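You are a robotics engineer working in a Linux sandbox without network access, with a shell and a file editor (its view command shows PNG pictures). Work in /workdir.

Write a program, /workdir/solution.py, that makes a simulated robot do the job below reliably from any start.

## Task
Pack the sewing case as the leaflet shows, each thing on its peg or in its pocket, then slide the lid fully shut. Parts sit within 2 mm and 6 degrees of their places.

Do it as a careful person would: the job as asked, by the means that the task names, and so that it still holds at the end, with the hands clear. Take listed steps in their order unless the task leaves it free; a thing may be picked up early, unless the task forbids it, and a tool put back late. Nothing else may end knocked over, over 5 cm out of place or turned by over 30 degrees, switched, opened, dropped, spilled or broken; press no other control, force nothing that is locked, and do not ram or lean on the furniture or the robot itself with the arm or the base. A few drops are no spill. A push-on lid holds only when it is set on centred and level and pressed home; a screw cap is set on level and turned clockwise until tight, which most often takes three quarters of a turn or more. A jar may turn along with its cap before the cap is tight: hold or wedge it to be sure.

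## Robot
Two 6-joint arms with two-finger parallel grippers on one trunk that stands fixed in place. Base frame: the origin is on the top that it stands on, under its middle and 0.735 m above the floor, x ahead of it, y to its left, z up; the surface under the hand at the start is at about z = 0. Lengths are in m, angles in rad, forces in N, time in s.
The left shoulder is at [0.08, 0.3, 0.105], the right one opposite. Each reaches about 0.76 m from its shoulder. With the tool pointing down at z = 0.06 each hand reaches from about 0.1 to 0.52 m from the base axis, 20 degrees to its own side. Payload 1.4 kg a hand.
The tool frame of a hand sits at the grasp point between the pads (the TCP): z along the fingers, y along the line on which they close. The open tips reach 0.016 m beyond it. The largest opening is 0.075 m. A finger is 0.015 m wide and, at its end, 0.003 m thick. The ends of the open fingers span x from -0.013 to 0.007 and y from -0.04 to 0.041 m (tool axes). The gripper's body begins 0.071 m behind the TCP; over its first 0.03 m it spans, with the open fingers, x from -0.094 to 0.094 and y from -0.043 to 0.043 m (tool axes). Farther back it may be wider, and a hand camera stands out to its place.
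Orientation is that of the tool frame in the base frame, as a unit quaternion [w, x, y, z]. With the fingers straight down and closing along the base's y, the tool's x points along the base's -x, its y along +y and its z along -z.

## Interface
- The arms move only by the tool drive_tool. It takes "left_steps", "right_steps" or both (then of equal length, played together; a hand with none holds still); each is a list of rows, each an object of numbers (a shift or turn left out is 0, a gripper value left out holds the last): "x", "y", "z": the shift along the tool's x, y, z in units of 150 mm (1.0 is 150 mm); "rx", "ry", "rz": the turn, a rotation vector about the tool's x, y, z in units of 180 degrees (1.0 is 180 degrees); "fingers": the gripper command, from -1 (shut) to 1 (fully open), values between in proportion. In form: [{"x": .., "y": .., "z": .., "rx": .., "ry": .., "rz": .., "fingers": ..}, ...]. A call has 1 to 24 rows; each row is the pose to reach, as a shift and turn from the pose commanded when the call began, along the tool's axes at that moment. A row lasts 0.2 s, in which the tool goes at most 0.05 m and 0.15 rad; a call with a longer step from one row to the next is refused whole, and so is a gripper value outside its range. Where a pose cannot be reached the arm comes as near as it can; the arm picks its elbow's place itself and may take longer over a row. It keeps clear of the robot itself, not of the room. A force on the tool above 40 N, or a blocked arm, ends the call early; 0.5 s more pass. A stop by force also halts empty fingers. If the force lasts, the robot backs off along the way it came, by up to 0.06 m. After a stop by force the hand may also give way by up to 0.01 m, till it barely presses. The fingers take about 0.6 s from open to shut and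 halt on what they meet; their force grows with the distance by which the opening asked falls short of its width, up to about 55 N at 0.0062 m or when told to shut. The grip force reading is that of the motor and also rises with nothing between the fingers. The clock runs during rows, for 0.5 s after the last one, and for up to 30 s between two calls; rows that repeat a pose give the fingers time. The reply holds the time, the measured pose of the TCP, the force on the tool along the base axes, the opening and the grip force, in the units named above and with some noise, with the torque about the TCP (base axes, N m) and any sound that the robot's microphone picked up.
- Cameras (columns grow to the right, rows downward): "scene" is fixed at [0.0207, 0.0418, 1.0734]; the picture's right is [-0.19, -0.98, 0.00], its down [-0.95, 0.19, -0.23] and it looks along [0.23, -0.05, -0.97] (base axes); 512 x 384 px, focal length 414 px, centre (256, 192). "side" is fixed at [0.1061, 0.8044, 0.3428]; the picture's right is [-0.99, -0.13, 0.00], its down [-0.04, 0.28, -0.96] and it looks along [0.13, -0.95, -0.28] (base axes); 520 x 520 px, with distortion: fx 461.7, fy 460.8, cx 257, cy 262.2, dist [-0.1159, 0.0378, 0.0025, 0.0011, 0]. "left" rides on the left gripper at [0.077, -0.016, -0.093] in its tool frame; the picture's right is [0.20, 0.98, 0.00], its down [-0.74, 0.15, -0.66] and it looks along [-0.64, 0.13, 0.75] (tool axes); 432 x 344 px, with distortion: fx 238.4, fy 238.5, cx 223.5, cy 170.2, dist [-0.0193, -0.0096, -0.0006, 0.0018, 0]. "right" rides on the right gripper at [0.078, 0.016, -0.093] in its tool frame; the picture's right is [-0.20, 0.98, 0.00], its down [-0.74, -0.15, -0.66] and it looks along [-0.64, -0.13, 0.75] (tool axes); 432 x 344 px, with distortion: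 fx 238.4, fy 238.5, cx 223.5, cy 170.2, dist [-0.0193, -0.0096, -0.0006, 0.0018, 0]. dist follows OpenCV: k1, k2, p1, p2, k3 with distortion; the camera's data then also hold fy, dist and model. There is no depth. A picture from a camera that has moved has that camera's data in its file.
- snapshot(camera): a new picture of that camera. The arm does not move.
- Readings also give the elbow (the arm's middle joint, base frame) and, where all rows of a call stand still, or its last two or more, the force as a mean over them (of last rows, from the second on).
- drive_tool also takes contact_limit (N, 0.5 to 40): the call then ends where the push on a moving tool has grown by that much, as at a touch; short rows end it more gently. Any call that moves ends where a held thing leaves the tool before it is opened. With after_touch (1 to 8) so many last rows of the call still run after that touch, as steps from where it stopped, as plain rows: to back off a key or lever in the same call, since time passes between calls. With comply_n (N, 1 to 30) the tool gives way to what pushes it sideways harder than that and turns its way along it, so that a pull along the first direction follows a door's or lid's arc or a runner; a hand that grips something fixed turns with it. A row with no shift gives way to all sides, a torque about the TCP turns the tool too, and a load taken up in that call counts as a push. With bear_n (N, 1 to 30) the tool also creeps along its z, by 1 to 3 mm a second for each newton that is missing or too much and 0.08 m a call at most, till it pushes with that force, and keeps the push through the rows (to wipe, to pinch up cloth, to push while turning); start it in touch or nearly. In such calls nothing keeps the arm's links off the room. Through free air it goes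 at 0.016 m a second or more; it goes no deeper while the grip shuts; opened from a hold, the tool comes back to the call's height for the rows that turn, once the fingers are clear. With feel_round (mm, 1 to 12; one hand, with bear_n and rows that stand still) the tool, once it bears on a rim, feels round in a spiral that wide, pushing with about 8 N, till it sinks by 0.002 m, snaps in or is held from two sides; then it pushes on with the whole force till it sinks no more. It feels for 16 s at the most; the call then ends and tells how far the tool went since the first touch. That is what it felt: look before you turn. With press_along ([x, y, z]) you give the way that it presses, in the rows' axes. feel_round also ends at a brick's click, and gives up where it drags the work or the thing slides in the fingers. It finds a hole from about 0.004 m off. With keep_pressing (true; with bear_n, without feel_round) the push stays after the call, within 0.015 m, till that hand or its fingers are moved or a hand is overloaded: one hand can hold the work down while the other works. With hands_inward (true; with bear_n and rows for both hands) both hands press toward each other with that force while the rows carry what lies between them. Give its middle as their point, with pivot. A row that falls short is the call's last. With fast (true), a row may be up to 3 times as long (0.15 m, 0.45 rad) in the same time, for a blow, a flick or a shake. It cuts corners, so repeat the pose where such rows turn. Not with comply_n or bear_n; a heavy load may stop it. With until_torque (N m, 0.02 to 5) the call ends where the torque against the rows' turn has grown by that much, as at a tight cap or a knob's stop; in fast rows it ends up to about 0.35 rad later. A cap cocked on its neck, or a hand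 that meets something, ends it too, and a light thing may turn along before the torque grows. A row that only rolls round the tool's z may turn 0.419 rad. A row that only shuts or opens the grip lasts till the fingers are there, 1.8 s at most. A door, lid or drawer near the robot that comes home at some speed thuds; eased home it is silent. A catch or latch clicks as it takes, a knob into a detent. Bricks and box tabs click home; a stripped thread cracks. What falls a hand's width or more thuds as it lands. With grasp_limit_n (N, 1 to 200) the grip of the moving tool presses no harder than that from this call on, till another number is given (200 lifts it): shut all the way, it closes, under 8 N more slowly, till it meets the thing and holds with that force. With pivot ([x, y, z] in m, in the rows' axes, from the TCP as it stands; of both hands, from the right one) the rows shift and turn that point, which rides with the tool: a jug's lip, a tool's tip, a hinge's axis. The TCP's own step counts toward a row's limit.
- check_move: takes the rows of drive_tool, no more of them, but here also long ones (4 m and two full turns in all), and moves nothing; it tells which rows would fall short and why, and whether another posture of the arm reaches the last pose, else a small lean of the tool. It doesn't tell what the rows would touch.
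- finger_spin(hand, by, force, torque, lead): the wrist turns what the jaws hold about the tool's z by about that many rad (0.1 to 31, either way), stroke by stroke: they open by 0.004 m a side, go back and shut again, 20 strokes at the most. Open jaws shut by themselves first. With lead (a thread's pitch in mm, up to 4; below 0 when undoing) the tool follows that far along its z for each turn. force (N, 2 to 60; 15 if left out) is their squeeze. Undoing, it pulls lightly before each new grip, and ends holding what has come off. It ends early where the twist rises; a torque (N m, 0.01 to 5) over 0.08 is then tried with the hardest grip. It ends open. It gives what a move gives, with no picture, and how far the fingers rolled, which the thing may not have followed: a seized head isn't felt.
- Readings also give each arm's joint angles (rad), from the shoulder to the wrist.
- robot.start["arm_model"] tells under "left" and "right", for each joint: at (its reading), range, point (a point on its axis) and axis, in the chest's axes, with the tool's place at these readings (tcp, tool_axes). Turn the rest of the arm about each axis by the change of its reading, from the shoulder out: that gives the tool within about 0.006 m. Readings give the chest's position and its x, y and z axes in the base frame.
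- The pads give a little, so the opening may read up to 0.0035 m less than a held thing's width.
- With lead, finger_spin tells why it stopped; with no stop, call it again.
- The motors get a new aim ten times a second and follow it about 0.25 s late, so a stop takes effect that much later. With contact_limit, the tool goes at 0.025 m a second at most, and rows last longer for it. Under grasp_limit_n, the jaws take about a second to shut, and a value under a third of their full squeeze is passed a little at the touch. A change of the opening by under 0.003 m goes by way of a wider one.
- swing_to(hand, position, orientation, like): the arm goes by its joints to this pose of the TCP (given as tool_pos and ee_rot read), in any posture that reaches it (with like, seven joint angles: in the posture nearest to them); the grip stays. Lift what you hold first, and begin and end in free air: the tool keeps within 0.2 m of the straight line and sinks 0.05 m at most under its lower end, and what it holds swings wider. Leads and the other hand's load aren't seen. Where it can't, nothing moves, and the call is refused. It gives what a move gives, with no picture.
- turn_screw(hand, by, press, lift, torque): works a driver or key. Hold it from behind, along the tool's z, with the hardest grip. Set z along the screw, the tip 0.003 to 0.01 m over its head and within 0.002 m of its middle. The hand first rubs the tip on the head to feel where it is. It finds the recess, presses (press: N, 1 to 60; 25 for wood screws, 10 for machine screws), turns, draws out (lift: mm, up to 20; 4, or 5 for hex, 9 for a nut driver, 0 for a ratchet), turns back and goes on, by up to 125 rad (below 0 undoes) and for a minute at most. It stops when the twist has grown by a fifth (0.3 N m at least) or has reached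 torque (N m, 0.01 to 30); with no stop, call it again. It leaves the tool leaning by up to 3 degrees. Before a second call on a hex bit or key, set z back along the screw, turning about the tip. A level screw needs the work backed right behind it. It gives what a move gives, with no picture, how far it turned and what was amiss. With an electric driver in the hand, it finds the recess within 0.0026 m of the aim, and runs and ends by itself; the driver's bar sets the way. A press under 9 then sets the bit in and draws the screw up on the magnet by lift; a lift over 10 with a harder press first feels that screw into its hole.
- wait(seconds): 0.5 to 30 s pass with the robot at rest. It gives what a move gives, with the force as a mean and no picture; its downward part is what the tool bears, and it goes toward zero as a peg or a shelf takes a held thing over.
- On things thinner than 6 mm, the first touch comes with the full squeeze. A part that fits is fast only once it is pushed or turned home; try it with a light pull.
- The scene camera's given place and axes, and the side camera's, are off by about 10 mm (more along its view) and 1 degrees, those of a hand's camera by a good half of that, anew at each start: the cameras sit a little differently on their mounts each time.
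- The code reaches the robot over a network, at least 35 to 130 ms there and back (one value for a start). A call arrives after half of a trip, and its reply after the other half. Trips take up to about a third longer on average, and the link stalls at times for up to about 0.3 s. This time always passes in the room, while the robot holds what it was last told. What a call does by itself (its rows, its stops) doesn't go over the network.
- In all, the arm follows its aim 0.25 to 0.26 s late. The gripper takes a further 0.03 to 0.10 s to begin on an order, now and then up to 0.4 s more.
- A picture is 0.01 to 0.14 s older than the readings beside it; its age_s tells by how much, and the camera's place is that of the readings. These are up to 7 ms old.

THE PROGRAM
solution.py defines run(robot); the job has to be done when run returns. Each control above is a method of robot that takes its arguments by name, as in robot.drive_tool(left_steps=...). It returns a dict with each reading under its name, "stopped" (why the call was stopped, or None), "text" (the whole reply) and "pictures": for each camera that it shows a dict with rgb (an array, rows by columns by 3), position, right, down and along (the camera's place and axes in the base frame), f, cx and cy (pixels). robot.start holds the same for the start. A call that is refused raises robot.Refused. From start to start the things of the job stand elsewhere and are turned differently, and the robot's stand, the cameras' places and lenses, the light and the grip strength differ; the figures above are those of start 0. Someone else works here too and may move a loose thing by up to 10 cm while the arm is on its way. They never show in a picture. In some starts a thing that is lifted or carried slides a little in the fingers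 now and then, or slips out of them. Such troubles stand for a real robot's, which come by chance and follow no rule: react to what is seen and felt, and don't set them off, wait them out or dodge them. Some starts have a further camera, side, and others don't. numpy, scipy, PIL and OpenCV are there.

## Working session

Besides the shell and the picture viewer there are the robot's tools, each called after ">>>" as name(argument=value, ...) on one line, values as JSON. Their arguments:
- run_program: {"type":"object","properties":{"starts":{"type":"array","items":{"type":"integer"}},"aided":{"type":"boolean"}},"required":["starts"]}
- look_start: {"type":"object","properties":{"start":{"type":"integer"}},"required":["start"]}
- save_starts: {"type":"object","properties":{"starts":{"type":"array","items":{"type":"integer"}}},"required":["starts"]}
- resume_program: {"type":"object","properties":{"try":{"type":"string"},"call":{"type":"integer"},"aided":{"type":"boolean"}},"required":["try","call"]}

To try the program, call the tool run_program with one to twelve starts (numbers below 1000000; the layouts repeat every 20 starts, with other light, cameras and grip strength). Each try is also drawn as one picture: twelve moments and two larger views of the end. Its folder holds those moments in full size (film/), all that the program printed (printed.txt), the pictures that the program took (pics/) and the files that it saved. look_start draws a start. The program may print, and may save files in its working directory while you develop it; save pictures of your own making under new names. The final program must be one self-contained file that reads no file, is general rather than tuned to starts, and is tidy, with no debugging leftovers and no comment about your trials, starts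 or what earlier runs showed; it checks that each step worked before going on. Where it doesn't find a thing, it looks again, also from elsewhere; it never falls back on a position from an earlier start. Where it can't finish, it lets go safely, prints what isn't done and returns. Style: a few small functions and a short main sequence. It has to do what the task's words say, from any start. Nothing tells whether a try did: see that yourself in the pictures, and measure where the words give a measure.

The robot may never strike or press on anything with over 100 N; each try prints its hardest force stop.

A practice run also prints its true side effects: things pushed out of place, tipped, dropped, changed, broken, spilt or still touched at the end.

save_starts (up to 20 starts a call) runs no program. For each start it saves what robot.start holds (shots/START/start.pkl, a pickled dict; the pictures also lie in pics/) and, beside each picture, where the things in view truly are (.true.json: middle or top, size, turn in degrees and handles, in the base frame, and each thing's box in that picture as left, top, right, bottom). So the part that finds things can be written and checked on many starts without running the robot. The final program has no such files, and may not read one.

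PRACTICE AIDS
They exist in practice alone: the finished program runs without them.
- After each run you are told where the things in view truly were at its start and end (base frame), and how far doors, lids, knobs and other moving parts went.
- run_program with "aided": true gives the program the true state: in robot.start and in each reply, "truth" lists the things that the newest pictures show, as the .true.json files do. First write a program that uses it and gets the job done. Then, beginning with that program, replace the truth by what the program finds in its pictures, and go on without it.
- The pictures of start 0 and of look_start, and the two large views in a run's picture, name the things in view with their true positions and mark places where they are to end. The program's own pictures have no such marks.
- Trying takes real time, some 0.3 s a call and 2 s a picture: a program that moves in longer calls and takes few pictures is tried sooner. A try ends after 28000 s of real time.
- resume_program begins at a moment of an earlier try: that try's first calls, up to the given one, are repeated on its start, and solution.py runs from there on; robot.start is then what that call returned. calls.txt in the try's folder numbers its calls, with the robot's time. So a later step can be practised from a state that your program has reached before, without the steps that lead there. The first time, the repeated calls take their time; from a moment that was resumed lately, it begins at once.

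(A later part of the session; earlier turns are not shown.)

```bash
cd /workdir; cat > util.py <<'E'
import cv2,numpy as np,pickle,json,glob
def proj(c,P):
    P=np.asarray(P,float)-np.array(c['position'])
    x=P@np.array(c['right']);y=P@np.array(c['down']);z=P@np.array(c['along'])
    x=x/z;y=y/z
    if c.get('dist') is not None:
        k1,k2,p1,p2,k3=c['dist'];r=x*x+y*y;g=1+r*(k1+r*(k2+r*k3))
        x,y=x*g+2*p1*x*y+p2*(r+2*x*x),y*g+p1*(r+2*y*y)+2*p2*x*y
    return np.stack([c['f']*x+c['cx'],c.get('fy',c['f'])*y+c['cy']],-1)
def top(c,z=0.02,res=0.0015,x0=0.05,x1=0.6,y0=-0.58,y1=0.55):
    X,Y=np.meshgrid(np.arange(x1,x0,-res),np.arange(y1,y0,-res),indexing='ij')
    uv=proj(c,np.stack([X,Y,X*0+z],-1)).astype(np.float32)
    return cv2.remap(c['rgb'],uv[...,0],uv[...,1],cv2.INTER_CUBIC)
def start(i): return pickle.load(open(f'/workdir/shots/{i}/start.pkl','rb'))
def truth(i):
    d={}
    for f in glob.glob(f'/workdir/shots/{i}/pics/*.true.json'):
        for t in json.load(open(f))['things']: d[t['name']]=t
    return d
def grid(ims,n):
    h=max(i.shape[0] for i in ims);w=max(i.shape[1] for i in ims)
    ims=[cv2.copyMakeBorder(i,0,h-i.shape[0],0,w-i.shape[1],0) for i in ims]
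    while len(ims)%n: ims.append(ims[0]*0)
    return np.vstack([np.hstack(ims[k:k+n]) for k in range(0,len(ims),n)])
def save(n,im): cv2.imwrite(f'/workdir/v/{n}.png',im[...,::-1] if im.ndim==3 else im)
def label(im,t):
    im=np.ascontiguousarray(im);cv2.putText(im,str(t),(3,16),0,0.55,(0,0,0),3);cv2.putText(im,str(t),(3,16),0,0.55,(255,255,0),1);return im
E
python3 -c "
from util import *
save('a',grid([label(top(start(i)['pictures']['scene'],res=0.0018),i) for i in range(8,20)],3))
for i in range(20):
    s=start(i);print(i,[(k,p['rgb'].shape[:2],p['f'],p.get('model')) for k,p in s['pictures'].items()],s['pictures']['scene']['position'],s['left_tool_pos'],s['chest position'])
"
```

```text
0 [('scene', (384, 512), 413.8, None), ('right', (344, 432), 238.4, 'radial'), ('left', (344, 432), 238.4, 'radial'), ('side', (520, 520), 461.7, 'radial')] [0.0207 0.0418 1.0734] [0.3971, 0.2947, 0.1242] [0.0002, -0.0, 0.105]
1 [('scene', (384, 512), 367.6, None), ('right', (344, 432), 238.4, 'radial'), ('left', (344, 432), 238.4, 'radial'), ('side', (520, 520), 617.4, 'radial')] [0.2858 0.102  1.1632] [0.3969, 0.2949, 0.1129] [-0.0001, -0.0001, 0.1049]
2 [('scene', (384, 512), 419.3, None), ('right', (344, 432), 238.4, 'radial'), ('left', (344, 432), 238.4, 'radial'), ('side', (520, 520), 617.4, 'radial')] [ 0.0687 -0.2899  1.0768] [0.3954, 0.2954, 0.1121] [-0.0002, -0.0, 0.1051]
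3 [('scene', (384, 512), 364.4, None), ('right', (344, 432), 238.4, 'radial'), ('left', (344, 432), 238.4, 'radial'), ('side', (520, 520), 617.4, 'radial')] [ 0.0695 -0.2909  1.0757] [0.3969, 0.2948, 0.1178] [-0.0001, -0.0001, 0.105]
4 [('scene', (384, 512), 440.5, None), ('right', (344, 432), 238.4, 'radial'), ('left', (344, 432), 238.4, 'radial'), ('side', (520, 520), 457.8, 'radial')] [-0.1208  0.2158  1.0173] [0.3968, 0.2955, 0.1133] [-0.0, 0.0001, 0.1051]
5 [('scene', (384, 512), 490.1, None), ('right', (344, 432), 238.4, 'radial'), ('left', (344, 432), 238.4, 'radial'), ('side', (520, 520), 460.3, 'radial')] [ 0.0307 -0.0923  1.1047] [0.3978, 0.2948, 0.1077] [0.0, -0.0001, 0.1051]
6 [('scene', (384, 512), 527.5, None), ('right', (344, 432), 238.4, 'radial'), ('left', (344, 432), 238.4, 'radial'), ('side', (520, 520), 617.4, 'radial')] [-0.1832  0.4677  0.9238] [0.3972, 0.2959, 0.1133] [-0.0001, -0.0, 0.105]
7 [('scene', (384, 512), 459.5, None), ('right', (344, 432), 238.4, 'radial'), ('left', (344, 432), 238.4, 'radial'), ('side', (520, 520), 529.8, 'radial')] [0.11   0.0579 1.0595] [0.3959, 0.2954, 0.1187] [-0.0002, -0.0, 0.105]
8 [('scene', (384, 512), 332.5, None), ('right', (344, 432), 238.4, 'radial'), ('left', (344, 432), 238.4, 'radial'), ('side', (520, 520), 617.4, 'radial')] [ 0.3434 -0.1523  1.1209] [0.3974, 0.2952, 0.1081] [0.0002, 0.0001, 0.105]
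9 [('scene', (384, 512), 412.4, None), ('right', (344, 432), 238.4, 'radial'), ('left', (344, 432), 238.4, 'radial'), ('side', (520, 520), 479.1, 'radial')] [0.0623 0.1528 1.0387] [0.397, 0.2955, 0.1141] [-0.0001, 0.0002, 0.1051]
10 [('scene', (384, 512), 490.8, None), ('right', (344, 432), 238.4, 'radial'), ('left', (344, 432), 238.4, 'radial'), ('side', (520, 520), 507.7, 'radial')] [-0.0173 -0.01    1.0993] [0.3949, 0.2953, 0.1127] [-0.0, -0.0001, 0.1051]
11 [('scene', (384, 512), 527.5, None), ('right', (344, 432), 238.4, 'radial'), ('left', (344, 432), 238.4, 'radial'), ('side', (520, 520), 617.4, 'radial')] [-0.0086 -0.188   1.0582] [0.3973, 0.2955, 0.1133] [0.0001, -0.0001, 0.105]
12 [('scene', (384, 512), 472.5, None), ('right', (344, 432), 238.4, 'radial'), ('left', (344, 432), 238.4, 'radial'), ('side', (520, 520), 617.4, 'radial')] [-0.0623  0.0288  1.0362] [0.3968, 0.2952, 0.1126] [-0.0001, -0.0002, 0.105]
13 [('scene', (384, 512), 527.5, None), ('right', (344, 432), 238.4, 'radial'), ('left', (344, 432), 238.4, 'radial'), ('side', (520, 520), 617.4, 'radial')] [-0.0702 -0.1381  1.0525] [0.3928, 0.2954, 0.114] [0.0001, -0.0001, 0.105]
14 [('scene', (384, 512), 475.1, None), ('right', (344, 432), 238.4, 'radial'), ('left', (344, 432), 238.4, 'radial'), ('side', (520, 520), 486.7, 'radial')] [-0.0114 -0.2607  1.1611] [0.3966, 0.2949, 0.1129] [-0.0002, -0.0, 0.105]
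15 [('scene', (384, 512), 435.7, None), ('right', (344, 432), 238.4, 'radial'), ('left', (344, 432), 238.4, 'radial'), ('side', (520, 520), 617.4, 'radial')] [ 0.1001 -0.068   1.0966] [0.3961, 0.2944, 0.1127] [-0.0002, -0.0002, 0.1048]
16 [('scene', (384, 512), 527.5, None), ('right', (344, 432), 238.4, 'radial'), ('left', (344, 432), 238.4, 'radial'), ('side', (520, 520), 617.4, 'radial')] [ 0.1079 -0.0849  1.4219] [0.3969, 0.2948, 0.1131] [-0.0, 0.0001, 0.1049]
17 [('scene', (384, 512), 490.2, None), ('right', (344, 432), 238.4, 'radial'), ('left', (344, 432), 238.4, 'radial'), ('side', (520, 520), 617.4, 'radial')] [ 0.0805 -0.145   1.1072] [0.3969, 0.2951, 0.1131] [-0.0001, -0.0, 0.1051]
18 [('scene', (384, 512), 416.9, None), ('right', (344, 432), 238.4, 'radial'), ('left', (344, 432), 238.4, 'radial'), ('side', (520, 520), 617.4, 'radial')] [-0.0635  0.0502  1.0266] [0.3963, 0.2953, 0.1119] [-0.0, -0.0001, 0.1049]
19 [('scene', (384, 512), 527.5, None), ('right', (344, 432), 238.4, 'radial'), ('left', (344, 432), 238.4, 'radial'), ('side', (520, 520), 502.4, 'radial')] [0.1444 0.043  1.077 ] [0.3943, 0.295, 0.1128] [0.0001, 0.0002, 0.1048]
```

View /workdir/v/a.png

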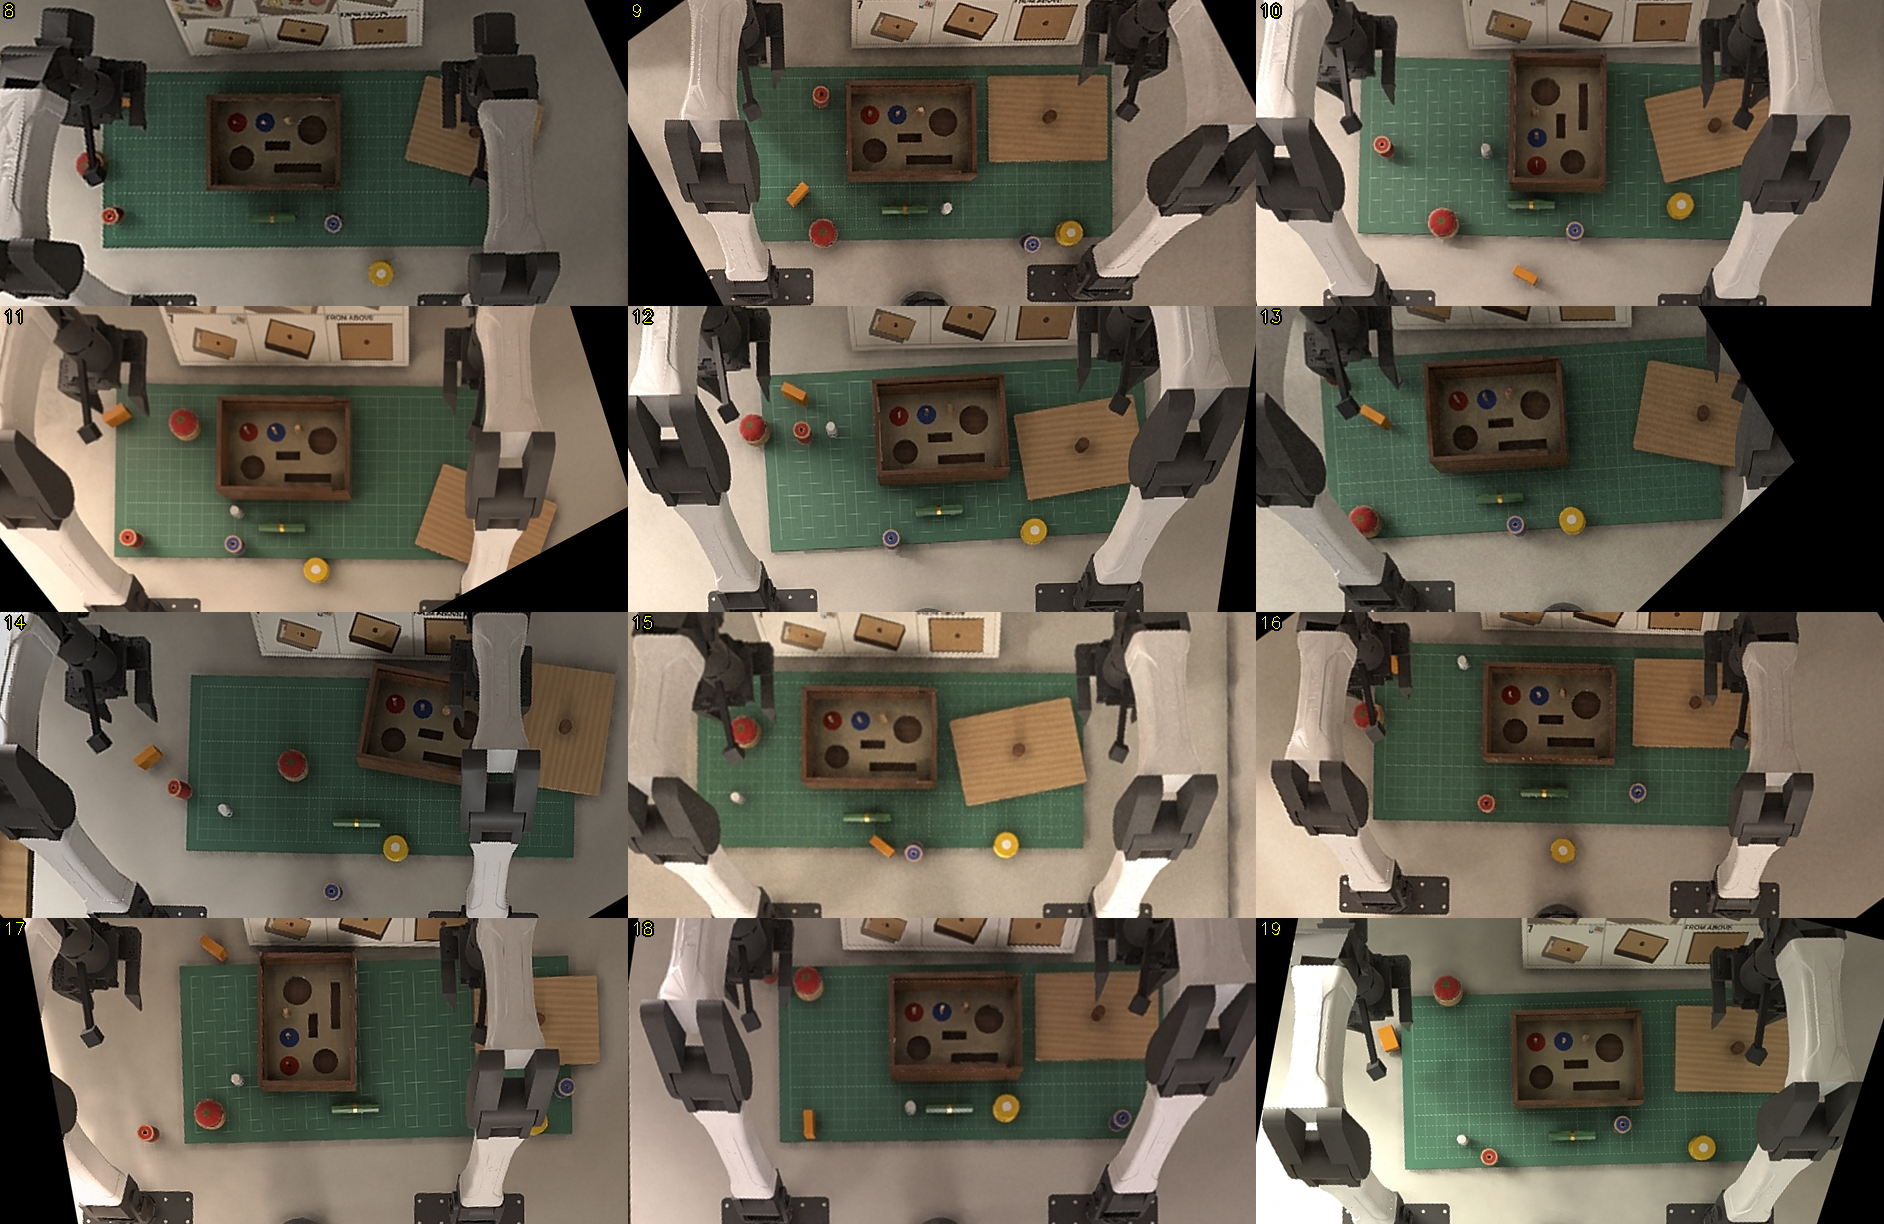

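>>> look_start(start=10)

```text
time_s: 0.0
left_tool_pos: [0.3949, 0.2953, 0.1127]
left_ee_rot: [-0.012, 0.0, 1.0, -0.004]
left_ft_force: [0.3, -0.8, -0.9]
left_wrist_torque: [0.03, -0.01, 0.02]
left_grip_width: 0.075
left_grasp_force: 0.1
left_joint angles: [0.009, 0.442, 0.0, 1.339, 1.386, 1.564, 0.01]
left_elbow: [0.1931, 0.299, 0.3439]
right_tool_pos: [0.3985, -0.2955, 0.119]
right_ee_rot: [-0.012, 0.002, 1.0, 0.004]
right_ft_force: [-0.3, -0.2, -0.9]
right_wrist_torque: [-0.04, -0.01, 0.0]
right_grip_width: 0.075
right_grasp_force: 0.0
right_joint angles: [0.009, 0.457, 0.0, 1.288, 1.421, 1.562, 0.01]
right_elbow: [0.197, -0.2991, 0.3419]
chest position: [-0.0, -0.0001, 0.1051]
chest axes: [[1.0, 0.0, 0.0], [0.0, 1.0, 0.0], [0.0, 0.0, 1.0]]
pictures: runs/002_start10/pics/000_scene.png, runs/002_start10/pics/000_right.png, runs/002_start10/pics/000_left.png, runs/002_start10/pics/000_side.png
```

```bash
cd /workdir; ls runs/002_start10 runs/002_start10/pics; python3 -c "
from util import *
ims=[cv2.resize(cv2.imread(f'runs/002_start10/pics/000_{n}.png')[...,::-1],None,fx=1.7,fy=1.7,interpolation=cv2.INTER_CUBIC) for n in ['scene','side']]
save('a',grid(ims,2))
save('b',grid([label(start(i)['pictures']['side']['rgb'][100:440].copy(),i) for i in range(0,12)],3))
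"
```

```text
runs/002_start10:
pics

runs/002_start10/pics:
000_left.json
000_left.png
000_right.json
000_right.png
000_scene.json
000_scene.png
000_side.json
000_side.png
```

View /workdir/v/a.png

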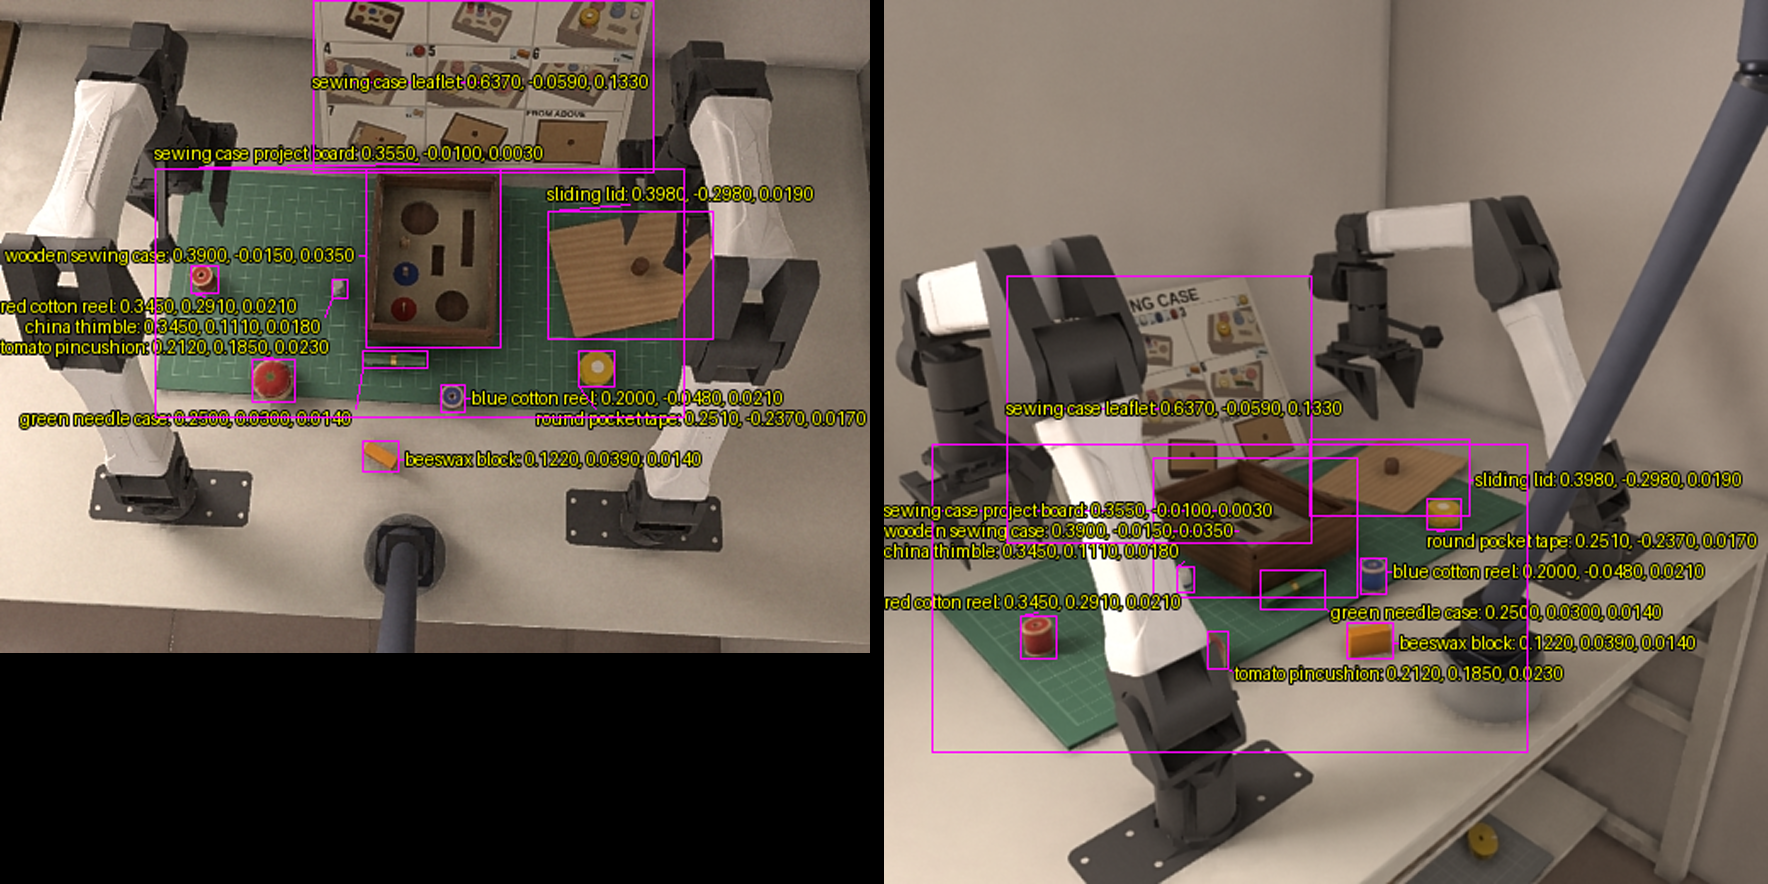

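View /workdir/v/b.png

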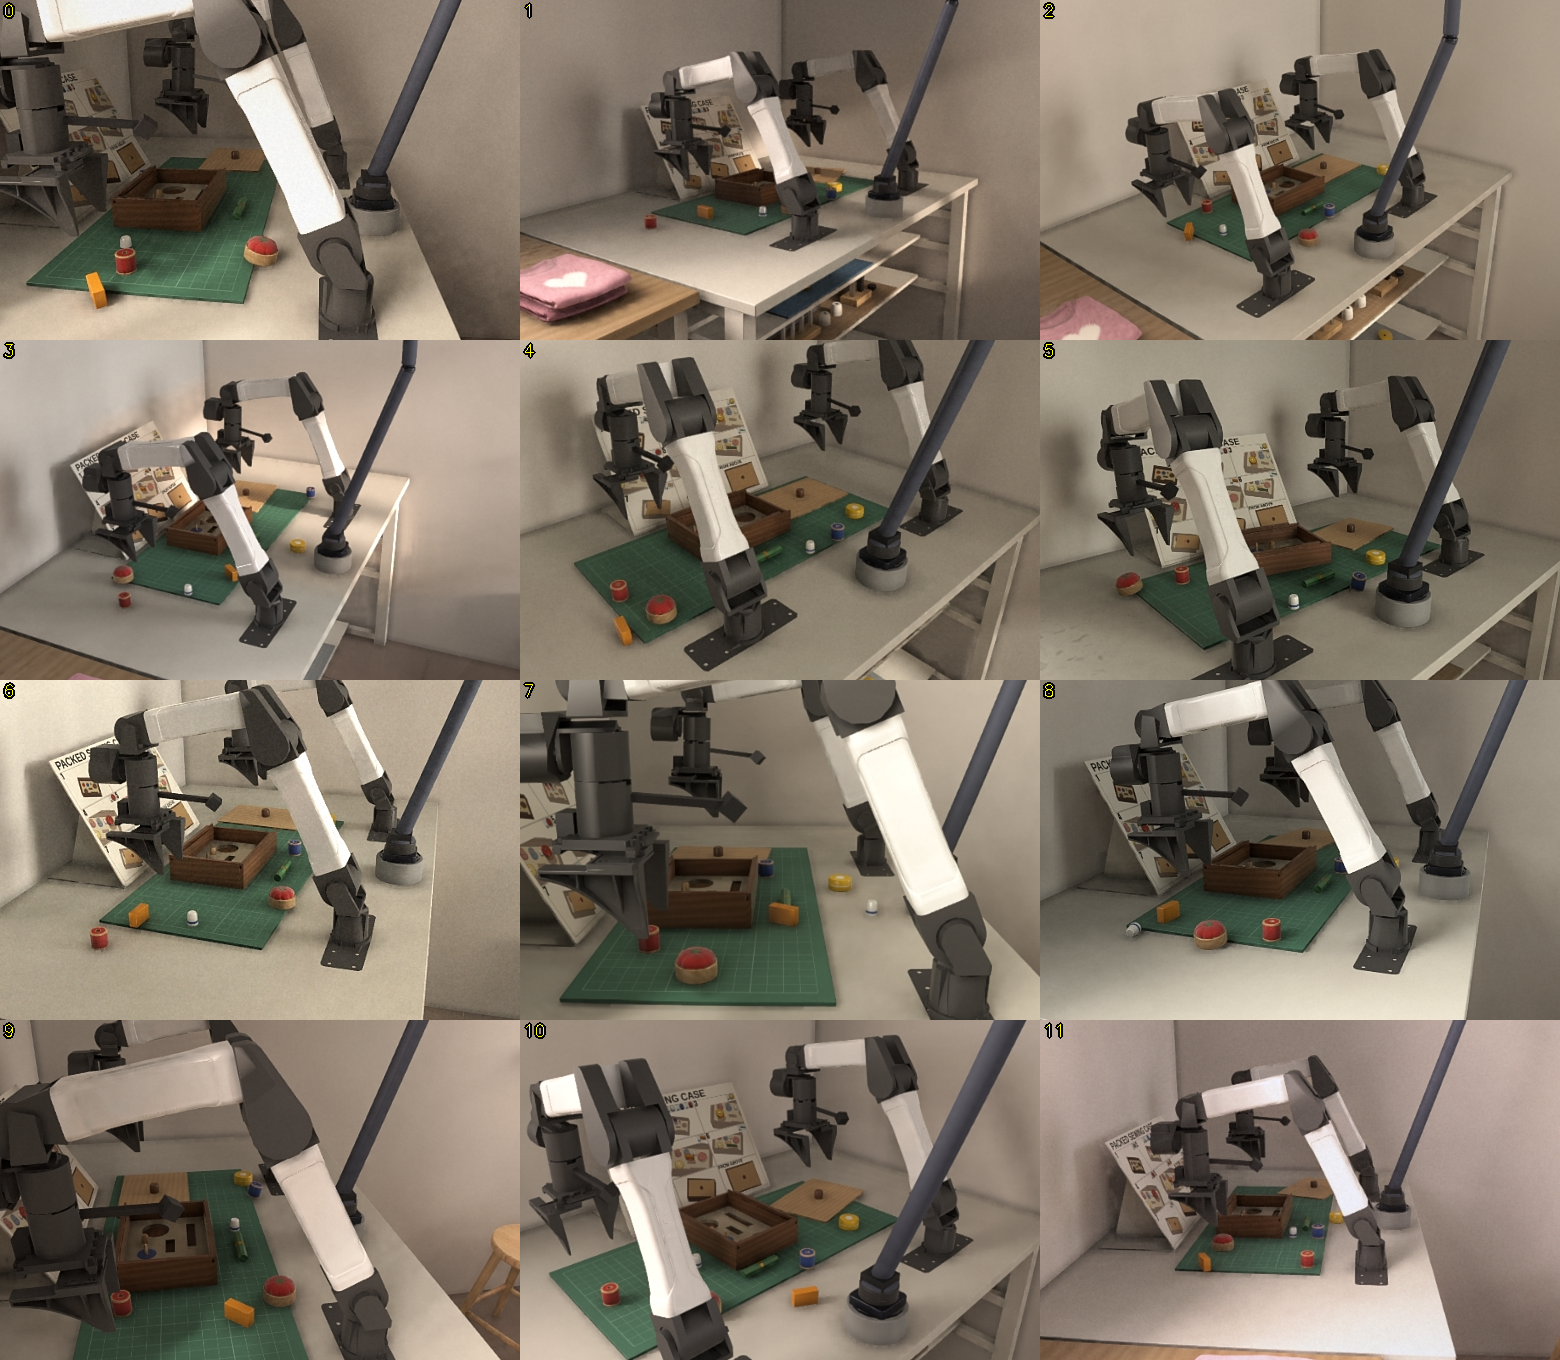

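```bash
cd /workdir; cat > solution.py <<'E'
import numpy as np, pickle, time, os
from scipy.spatial.transform import Rotation as Rot
DOWN=np.diag([-1.,1,-1])
def ori(yaw,pitch=0):
    return Rot.from_euler('z',yaw,degrees=True).as_matrix()@Rot.from_euler('y',-pitch,degrees=True).as_matrix()@DOWN
def quat(R):
    q=Rot.from_matrix(R).as_quat();return [float(q[3]),*map(float,q[:3])]
def run(robot):
    log=[('start',robot.start)]
    def go(h,p,R):
        try:
            r=robot.swing_to(hand=h,position=list(p),orientation=quat(R))
        except robot.Refused as e:
            print('refused',p,e);return
        s=robot.snapshot(camera=h)
        print(p,r[h+'_tool_pos'],r[h+'_joint angles'],r['time_s'])
        log.append((h,s))
    r=robot.drive_tool(left_steps=[{'z':-0.3}],right_steps=[{'z':-0.3}])
    print(r['text'],r.keys(),list(r['pictures']))
    r=robot.check_move(left_steps=[{'x':-3}])
    print(r)
    go('right',(0.44,-0.12,0.21),ori(0,20))
    print(log[-1][1]['text'])
    go('right',(0.53,-0.2,0.24),ori(10,20))
    go('right',(0.53,-0.05,0.24),ori(10,20))
    go('right',(0.50,-0.05,0.15),ori(10,20))
    go('right',(0.50,-0.2,0.15),ori(10,20))
    go('right',(0.385,-0.17,0.09),ori(100,20))
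    go('right',(0.385,-0.15,0.10),ori(100,0))
    go('right',(0.385,-0.04,0.12),ori(100,-20))
    go('right',(0.385,-0.03,0.11),ori(10,-20))
    go('right',(0.42,-0.03,0.10),ori(10,0))
    go('right',(0.45,-0.13,0.09),ori(10,10))
    go('right',(0.35,-0.35,0.2),ori(0,0))
    go('left',(0.385,0.05,0.11),ori(-100,0))
    go('left',(0.385,-0.06,0.10),ori(-100,10))
    go('left',(0.41,0.02,0.08),ori(-45,0))
    pickle.dump(log,open('log.pkl','wb'))
E
```

```text
(no output)
```

>>> run_program(starts=[0], aided=true)

```text
start 0: the program ran to its end; ended at 8 s after 23 calls; force stops 0; side effects: none; picture: runs/003_start0/film.png
truly, at the start (base frame, m): wooden sewing case middle [0.385, -0.033, 0.035], turned -90.0 degrees; red cotton reel middle [0.38, 0.231, 0.021], turned 157.0 degrees; blue cotton reel middle [0.502, -0.174, 0.021], turned 155.0 degrees; china thimble middle [0.407, 0.167, 0.018], turned 82.0 degrees; tomato pincushion middle [0.185, 0.162, 0.021], turned 155.0 degrees; round pocket tape middle [0.177, -0.328, 0.014], turned 10.0 degrees; beeswax block middle [0.391, 0.307, 0.017], turned -52.0 degrees; green needle case middle [0.25, -0.023, 0.014], turned 177.0 degrees; sliding lid middle [0.328, -0.399, 0.019], turned 91.0 degrees; sewing case project board middle [0.355, -0.063, 0.003], turned -90.0 degrees; sewing case leaflet middle [0.643, -0.121, 0.133], turned -90.0 degrees
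truly, at the end (base frame, m): wooden sewing case middle [0.424, 0.001, 0.035], turned -91.0 degrees; red cotton reel middle [0.38, 0.231, 0.021], turned 157.0 degrees; blue cotton reel middle [0.502, -0.174, 0.021], turned 155.0 degrees; china thimble middle [0.407, 0.167, 0.018], turned 82.0 degrees; tomato pincushion middle [0.185, 0.162, 0.021], turned 155.0 degrees; round pocket tape middle [0.177, -0.328, 0.014], turned 10.0 degrees; beeswax block middle [0.391, 0.307, 0.017], turned -52.0 degrees; green needle case middle [0.25, -0.023, 0.014], turned 177.0 degrees; sliding lid middle [0.328, -0.399, 0.019], turned 91.0 degrees; sewing case project board middle [0.355, -0.063, 0.003], turned -90.0 degrees; sewing case leaflet middle [0.643, -0.121, 0.133], turned -90.0 degrees
reel', 'centre': [0.502, -0.174, 0.021], 'size': [0.03, 0.03, 0.03], 'yaw': 155.0, 'tilt': 0, 'foot_top_z': [0.006, 0.036]}, {'name': 'china thimble', 'centre': [0.407, 0.167, 0.018], 'size': [0.02, 0.02, 0.024], 'yaw': 82.0, 'tilt': 0, 'foot_top_z': [0.006, 0.03]}, {'name': 'tomato pincushion', 'centre': [0.185, 0.162, 0.021], 'size': [0.052, 0.052, 0.033], 'yaw': 155.0, 'tilt': 11, 'foot_top_z': [-0.002, 0.044]}, {'name': 'round pocket tape', 'centre': [0.177, -0.328, 0.014], 'size': [0.044, 0.044, 0.022], 'yaw': 10.0, 'tilt': 9, 'foot_top_z': [-0.001, 0.029]}, {'name': 'beeswax block', 'centre': [0.391, 0.307, 0.017], 'size': [0.044, 0.016, 0.028], 'yaw': -52.0, 'tilt': 9, 'foot_top_z': [0.0, 0.034]}, {'name': 'green needle case', 'centre': [0.25, -0.023, 0.014], 'size': [0.016, 0.016, 0.084], 'yaw': 177.0, 'tilt': 90, 'foot_top_z': [0.006, 0.022]}, {'name': 'sliding lid', 'centre': [0.328, -0.399, 0.019], 'size': [0.222, 0.157, 0.025], 'yaw': 91.0, 'tilt': 0, 'foot_top_z': [0.006, 0.031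]}, {'name': 'sewing case project board', 'centre': [0.355, -0.063, 0.003], 'size': [0.7, 0.32, 0.006], 'yaw': -90.0, 'tilt': 0, 'foot_top_z': [0.0, 0.006]}, {'name': 'sewing case leaflet', 'centre': [0.643, -0.121, 0.133], 'size': [0.42, 0.193, 0.265], 'yaw': -90.0, 'tilt': 0, 'foot_top_z': [0.0, 0.265]}], 'pictures': {}}
(0.44, -0.12, 0.21) [0.4379, -0.1192, 0.213] [0.459, 0.567, 0.0, 0.716, 1.534, 1.712, 0.424] 1.9
taken
refused (0.53, -0.2, 0.24) it found no way there; nothing moved
refused (0.53, -0.05, 0.24) it found no way there; nothing moved
refused (0.5, -0.05, 0.15) it found no way there; nothing moved
(0.5, -0.2, 0.15) [0.5004, -0.2003, 0.1577] [0.227, 0.581, 0.0, 0.941, 1.253, 1.597, 0.056] 2.9
(0.385, -0.17, 0.09) [0.3875, -0.1722, 0.0882] [0.332, 0.293, 0.0, 1.614, 1.189, 1.232, -1.398] 4.2
(0.385, -0.15, 0.1) [0.384, -0.1505, 0.1011] [0.543, 0.375, 0.0, 1.471, 1.29, 1.56, -1.206] 5.2
refused (0.385, -0.04, 0.12) it found no way there; nothing moved
refused (0.385, -0.03, 0.11) it found no way there; nothing moved
refused (0.42, -0.03, 0.1) it found no way there; nothing moved
(0.45, -0.13, 0.09) [0.4449, -0.1294, 0.0931] [0.408, 0.616, 0.0, 1.127, 1.236, 1.607, 0.22] 6.6
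refused (0.35, -0.35, 0.2) it found no way there; nothing moved
(0.385, 0.05, 0.11) [0.3825, 0.0476, 0.1132] [0.75, 0.651, 0.0, 1.005, 1.473, 1.56, -0.991] 7.9
refused (0.385, -0.06, 0.1) it found no way there; nothing moved
refused (0.41, 0.02, 0.08) it found no way there; nothing moved
```

```bash
cd /workdir; ls runs/003_start0 runs/003_start0/*/; cut -c1-400 runs/003_start0/printed.txt | head -40; cat runs/003_start0/calls.txt | cut -c1-200; python3 -c "
from util import *
log=pickle.load(open('runs/003_start0/log.pkl','rb'))
print(log[1][1].keys())
save('a',grid([cv2.resize(s['pictures'][h]['rgb'][::-1,::-1],None,fx=1.5,fy=1.5,interpolation=cv2.INTER_CUBIC) for h,s in log[1:]],3))
"
```

```text
runs/003_start0:
calls.txt
film
film.png
log.pkl
pics
printed.txt
solution.py

runs/003_start0/film/:
00_0s.png
01_0s.png
02_0s.png
03_5s.png
04_5s.png
05_5s.png
06_5s.png
07_5s.png
08_5s.png
09_8s.png
10_8s.png
11_8s.png

runs/003_start0/pics/:
000_left.json
000_left.png
000_right.json
000_right.png
000_scene.json
000_scene.png
000_side.json
000_side.png
004_right.json
004_right.png
009_right.json
009_right.png
011_right.json
011_right.png
014_right.json
014_right.png
019_right.json
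019_right.png
022_left.json
022_left.png
time_s: 0.8
left_tool_pos: [0.3965, 0.2947, 0.1514]
left_ee_rot: [-0.003, -0.001, 1.0, -0.005]
left_ft_force: [-1.3, 0.6, 0.1]
left_wrist_torque: [-0.01, 0.0, -0.02]
left_grip_width: 0.075
left_grasp_force: 0.0
left_joint angles: [0.009, 0.449, 0.0, 1.171, 1.529, 1.56, 0.01]
left_elbow: [0.1941, 0.299, 0.3432]
left hand out of reach, approached as far as the arm can: row 1 (row 1: joint 4 at its end (1 is at the shoulder); short by 0.019 m and 0.0 rad)
right_tool_pos: [0.3988, -0.2956, 0.1448]
right_ee_rot: [-0.011, -0.003, 1.0, 0.004]
right_ft_force: [-3.2, -0.4, -1.0]
right_wrist_torque: [-0.01, -0.05, 0.01]
right_grip_width: 0.075
right_grasp_force: 0.0
right_joint angles: [0.009, 0.471, 0.0, 1.166, 1.527, 1.564, 0.003]
right_elbow: [0.2, -0.299, 0.3399]
right hand out of reach, approached as far as the arm can: row 1 (row 1: joint 4 at its end (1 is at the shoulder); short by 0.027 m and 0.0 rad)
left joints allow a turn about the tool's z of: [2.094, -2.094]
right joints allow a turn about the tool's z of: [2.094, -2.094]
chest position: [0.0002, -0.0, 0.105]
chest axes: [[1.0, 0.0, 0.0], [0.0, 1.0, 0.0], [0.0, 0.0, 1.0]] dict_keys(['stopped', 'text', 'time_s', 'left_tool_pos', 'left_ee_rot', 'left_ft_force', 'left_wrist_torque', 'left_grip_width', 'left_grasp_force', 'left_joint angles', 'left_elbow', 'left hand out of reach, approached as far as the arm can', 'right_tool_pos', 'right_ee_rot', 'right_ft_force', 'right_wrist_torque', 'right_grip_width'
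{'stopped': None, 'text': 'left hand would fall short: row 1 (row 1: joint 4 at its end (1 is at the shoulder); short by 0.446 m and 0.0 rad; no clear posture reaches the last pose from here)', 'left hand would fall short': 'row 1 (row 1: joint 4 at its end (1 is at the shoulder); short by 0.446 m and 0.0 rad; no clear posture reaches the last pose from here)', 'truth': [{'name': 'wooden sewing ca
(0.44, -0.12, 0.21) [0.4379, -0.1192, 0.213] [0.459, 0.567, 0.0, 0.716, 1.534, 1.712, 0.424] 1.9
taken
refused (0.53, -0.2, 0.24) it found no way there; nothing moved
refused (0.53, -0.05, 0.24) it found no way there; nothing moved
refused (0.5, -0.05, 0.15) it found no way there; nothing moved
(0.5, -0.2, 0.15) [0.5004, -0.2003, 0.1577] [0.227, 0.581, 0.0, 0.941, 1.253, 1.597, 0.056] 2.9
(0.385, -0.17, 0.09) [0.3875, -0.1722, 0.0882] [0.332, 0.293, 0.0, 1.614, 1.189, 1.232, -1.398] 4.2
(0.385, -0.15, 0.1) [0.384, -0.1505, 0.1011] [0.543, 0.375, 0.0, 1.471, 1.29, 1.56, -1.206] 5.2
refused (0.385, -0.04, 0.12) it found no way there; nothing moved
refused (0.385, -0.03, 0.11) it found no way there; nothing moved
refused (0.42, -0.03, 0.1) it found no way there; nothing moved
(0.45, -0.13, 0.09) [0.4449, -0.1294, 0.0931] [0.408, 0.616, 0.0, 1.127, 1.236, 1.607, 0.22] 6.6
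refused (0.35, -0.35, 0.2) it found no way there; nothing moved
(0.385, 0.05, 0.11) [0.3825, 0.0476, 0.1132] [0.75, 0.651, 0.0, 1.005, 1.473, 1.56, -0.991] 7.9
refused (0.385, -0.06, 0.1) it found no way there; nothing moved
refused (0.41, 0.02, 0.08) it found no way there; nothing moved
1 0.8 s drive_tool
2 0.8 s check_move
3 1.9 s swing_to
4 1.9 s snapshot
5 2.9 s swing_to
6 3.0 s snapshot
7 4.2 s swing_to
8 4.3 s snapshot
9 5.2 s swing_to
10 5.2 s snapshot
11 6.6 s swing_to
12 6.6 s snapshot
13 7.9 s swing_to
14 7.9 s snapshot
dict_keys(['stopped', 'text', 'taken', 'truth', 'pictures'])
```

View /workdir/v/a.png

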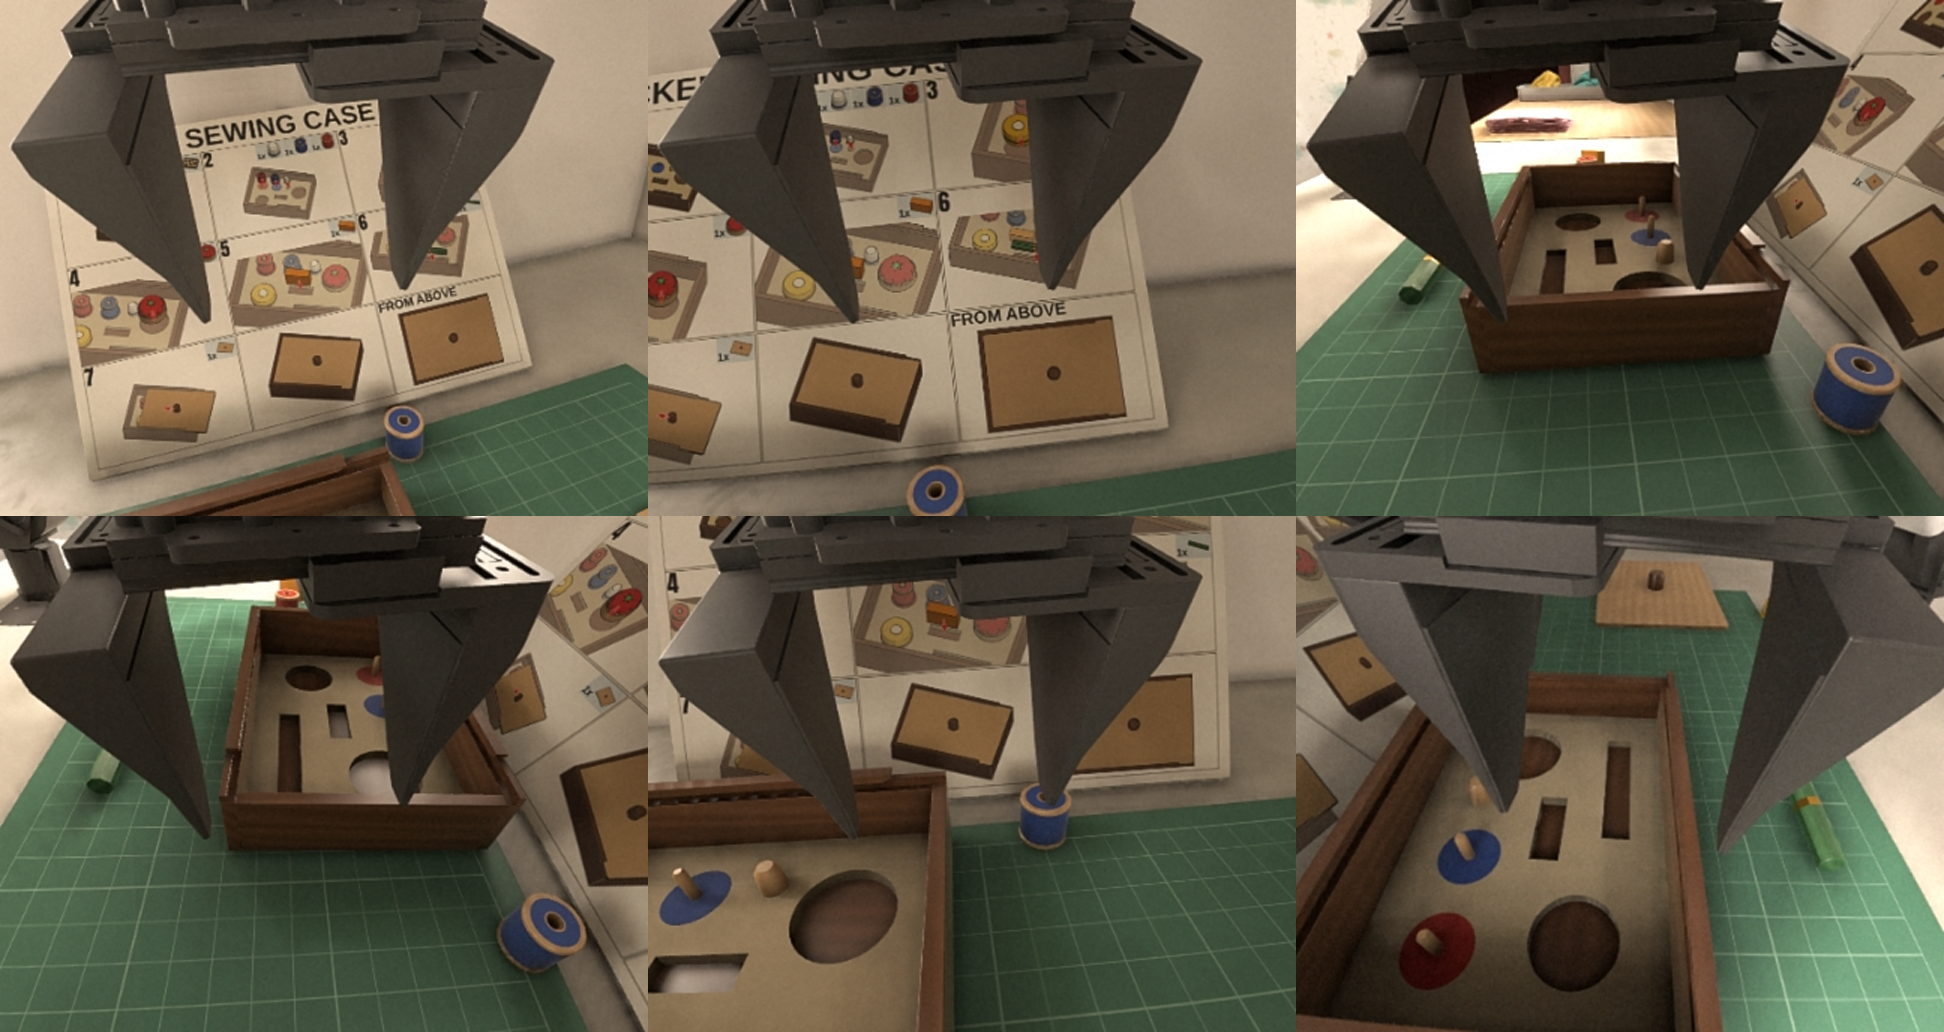

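View /workdir/runs/003_start0/film.png

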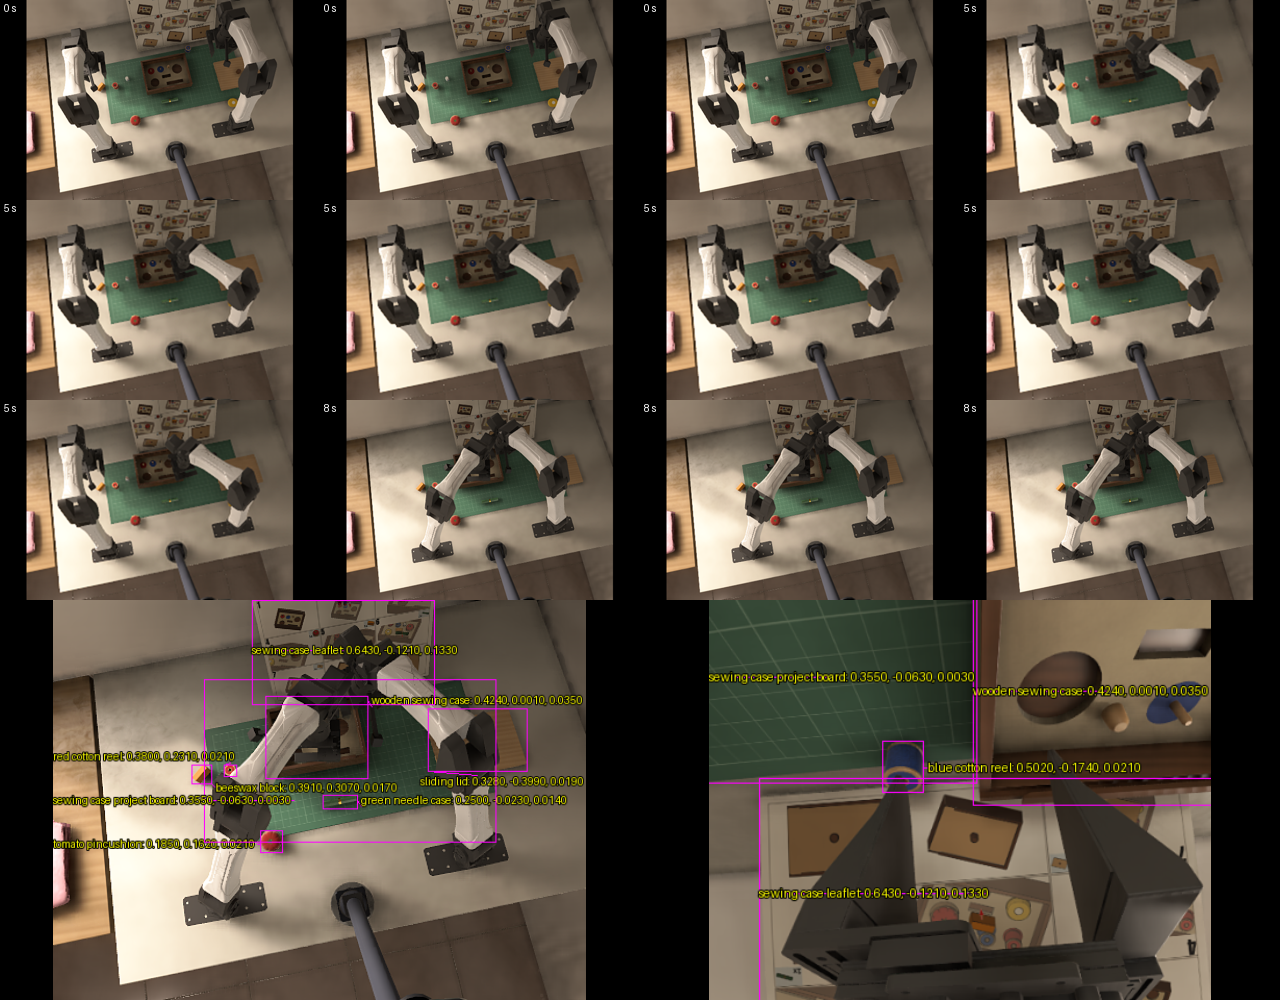

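```bash
cd /workdir; python3 -c "
from util import *
log=pickle.load(open('runs/003_start0/log.pkl','rb'))
for h,s in log:
    print(h,[(t['centre'],t['yaw']) for t in s['truth'] if 'wooden' in t['name']])
print(log[0][1]['truth'][0])
# leaflet rectified
def leaf(c,t):
    cx,cy,cz=t['centre']
    a,b=np.meshgrid(np.linspace(0.23,-0.23,900),np.linspace(1.08,-0.08,700))
    P=np.stack([cx-0.0965+b*0.14,cy+a,b*0.265],-1)
    uv=proj(c,P).astype(np.float32)
    return cv2.remap(c['rgb'],uv[...,0],uv[...,1],cv2.INTER_CUBIC)
t=truth(0)['sewing case leaflet']
save('a',grid([leaf(log[k][1]['pictures']['right'],t) for k in (1,2)]+[leaf(start(i)['pictures']['scene'],truth(i)['sewing case leaflet']) for i in (2,6)],2))
"
```

```text
start [([0.385, -0.033, 0.035], -90.0)]
right [([0.385, -0.033, 0.035], -90.0)]
right [([0.385, -0.033, 0.035], -90.0)]
right [([0.398, -0.021, 0.035], -90.0)]
right [([0.424, 0.001, 0.035], -91.0)]
right [([0.424, 0.001, 0.035], -91.0)]
left [([0.424, 0.001, 0.035], -91.0)]
{'name': 'wooden sewing case', 'centre': [0.385, -0.033, 0.035], 'size': [0.23, 0.166, 0.058], 'yaw': -90.0, 'tilt': 0, 'foot_top_z': [0.006, 0.064]}
```

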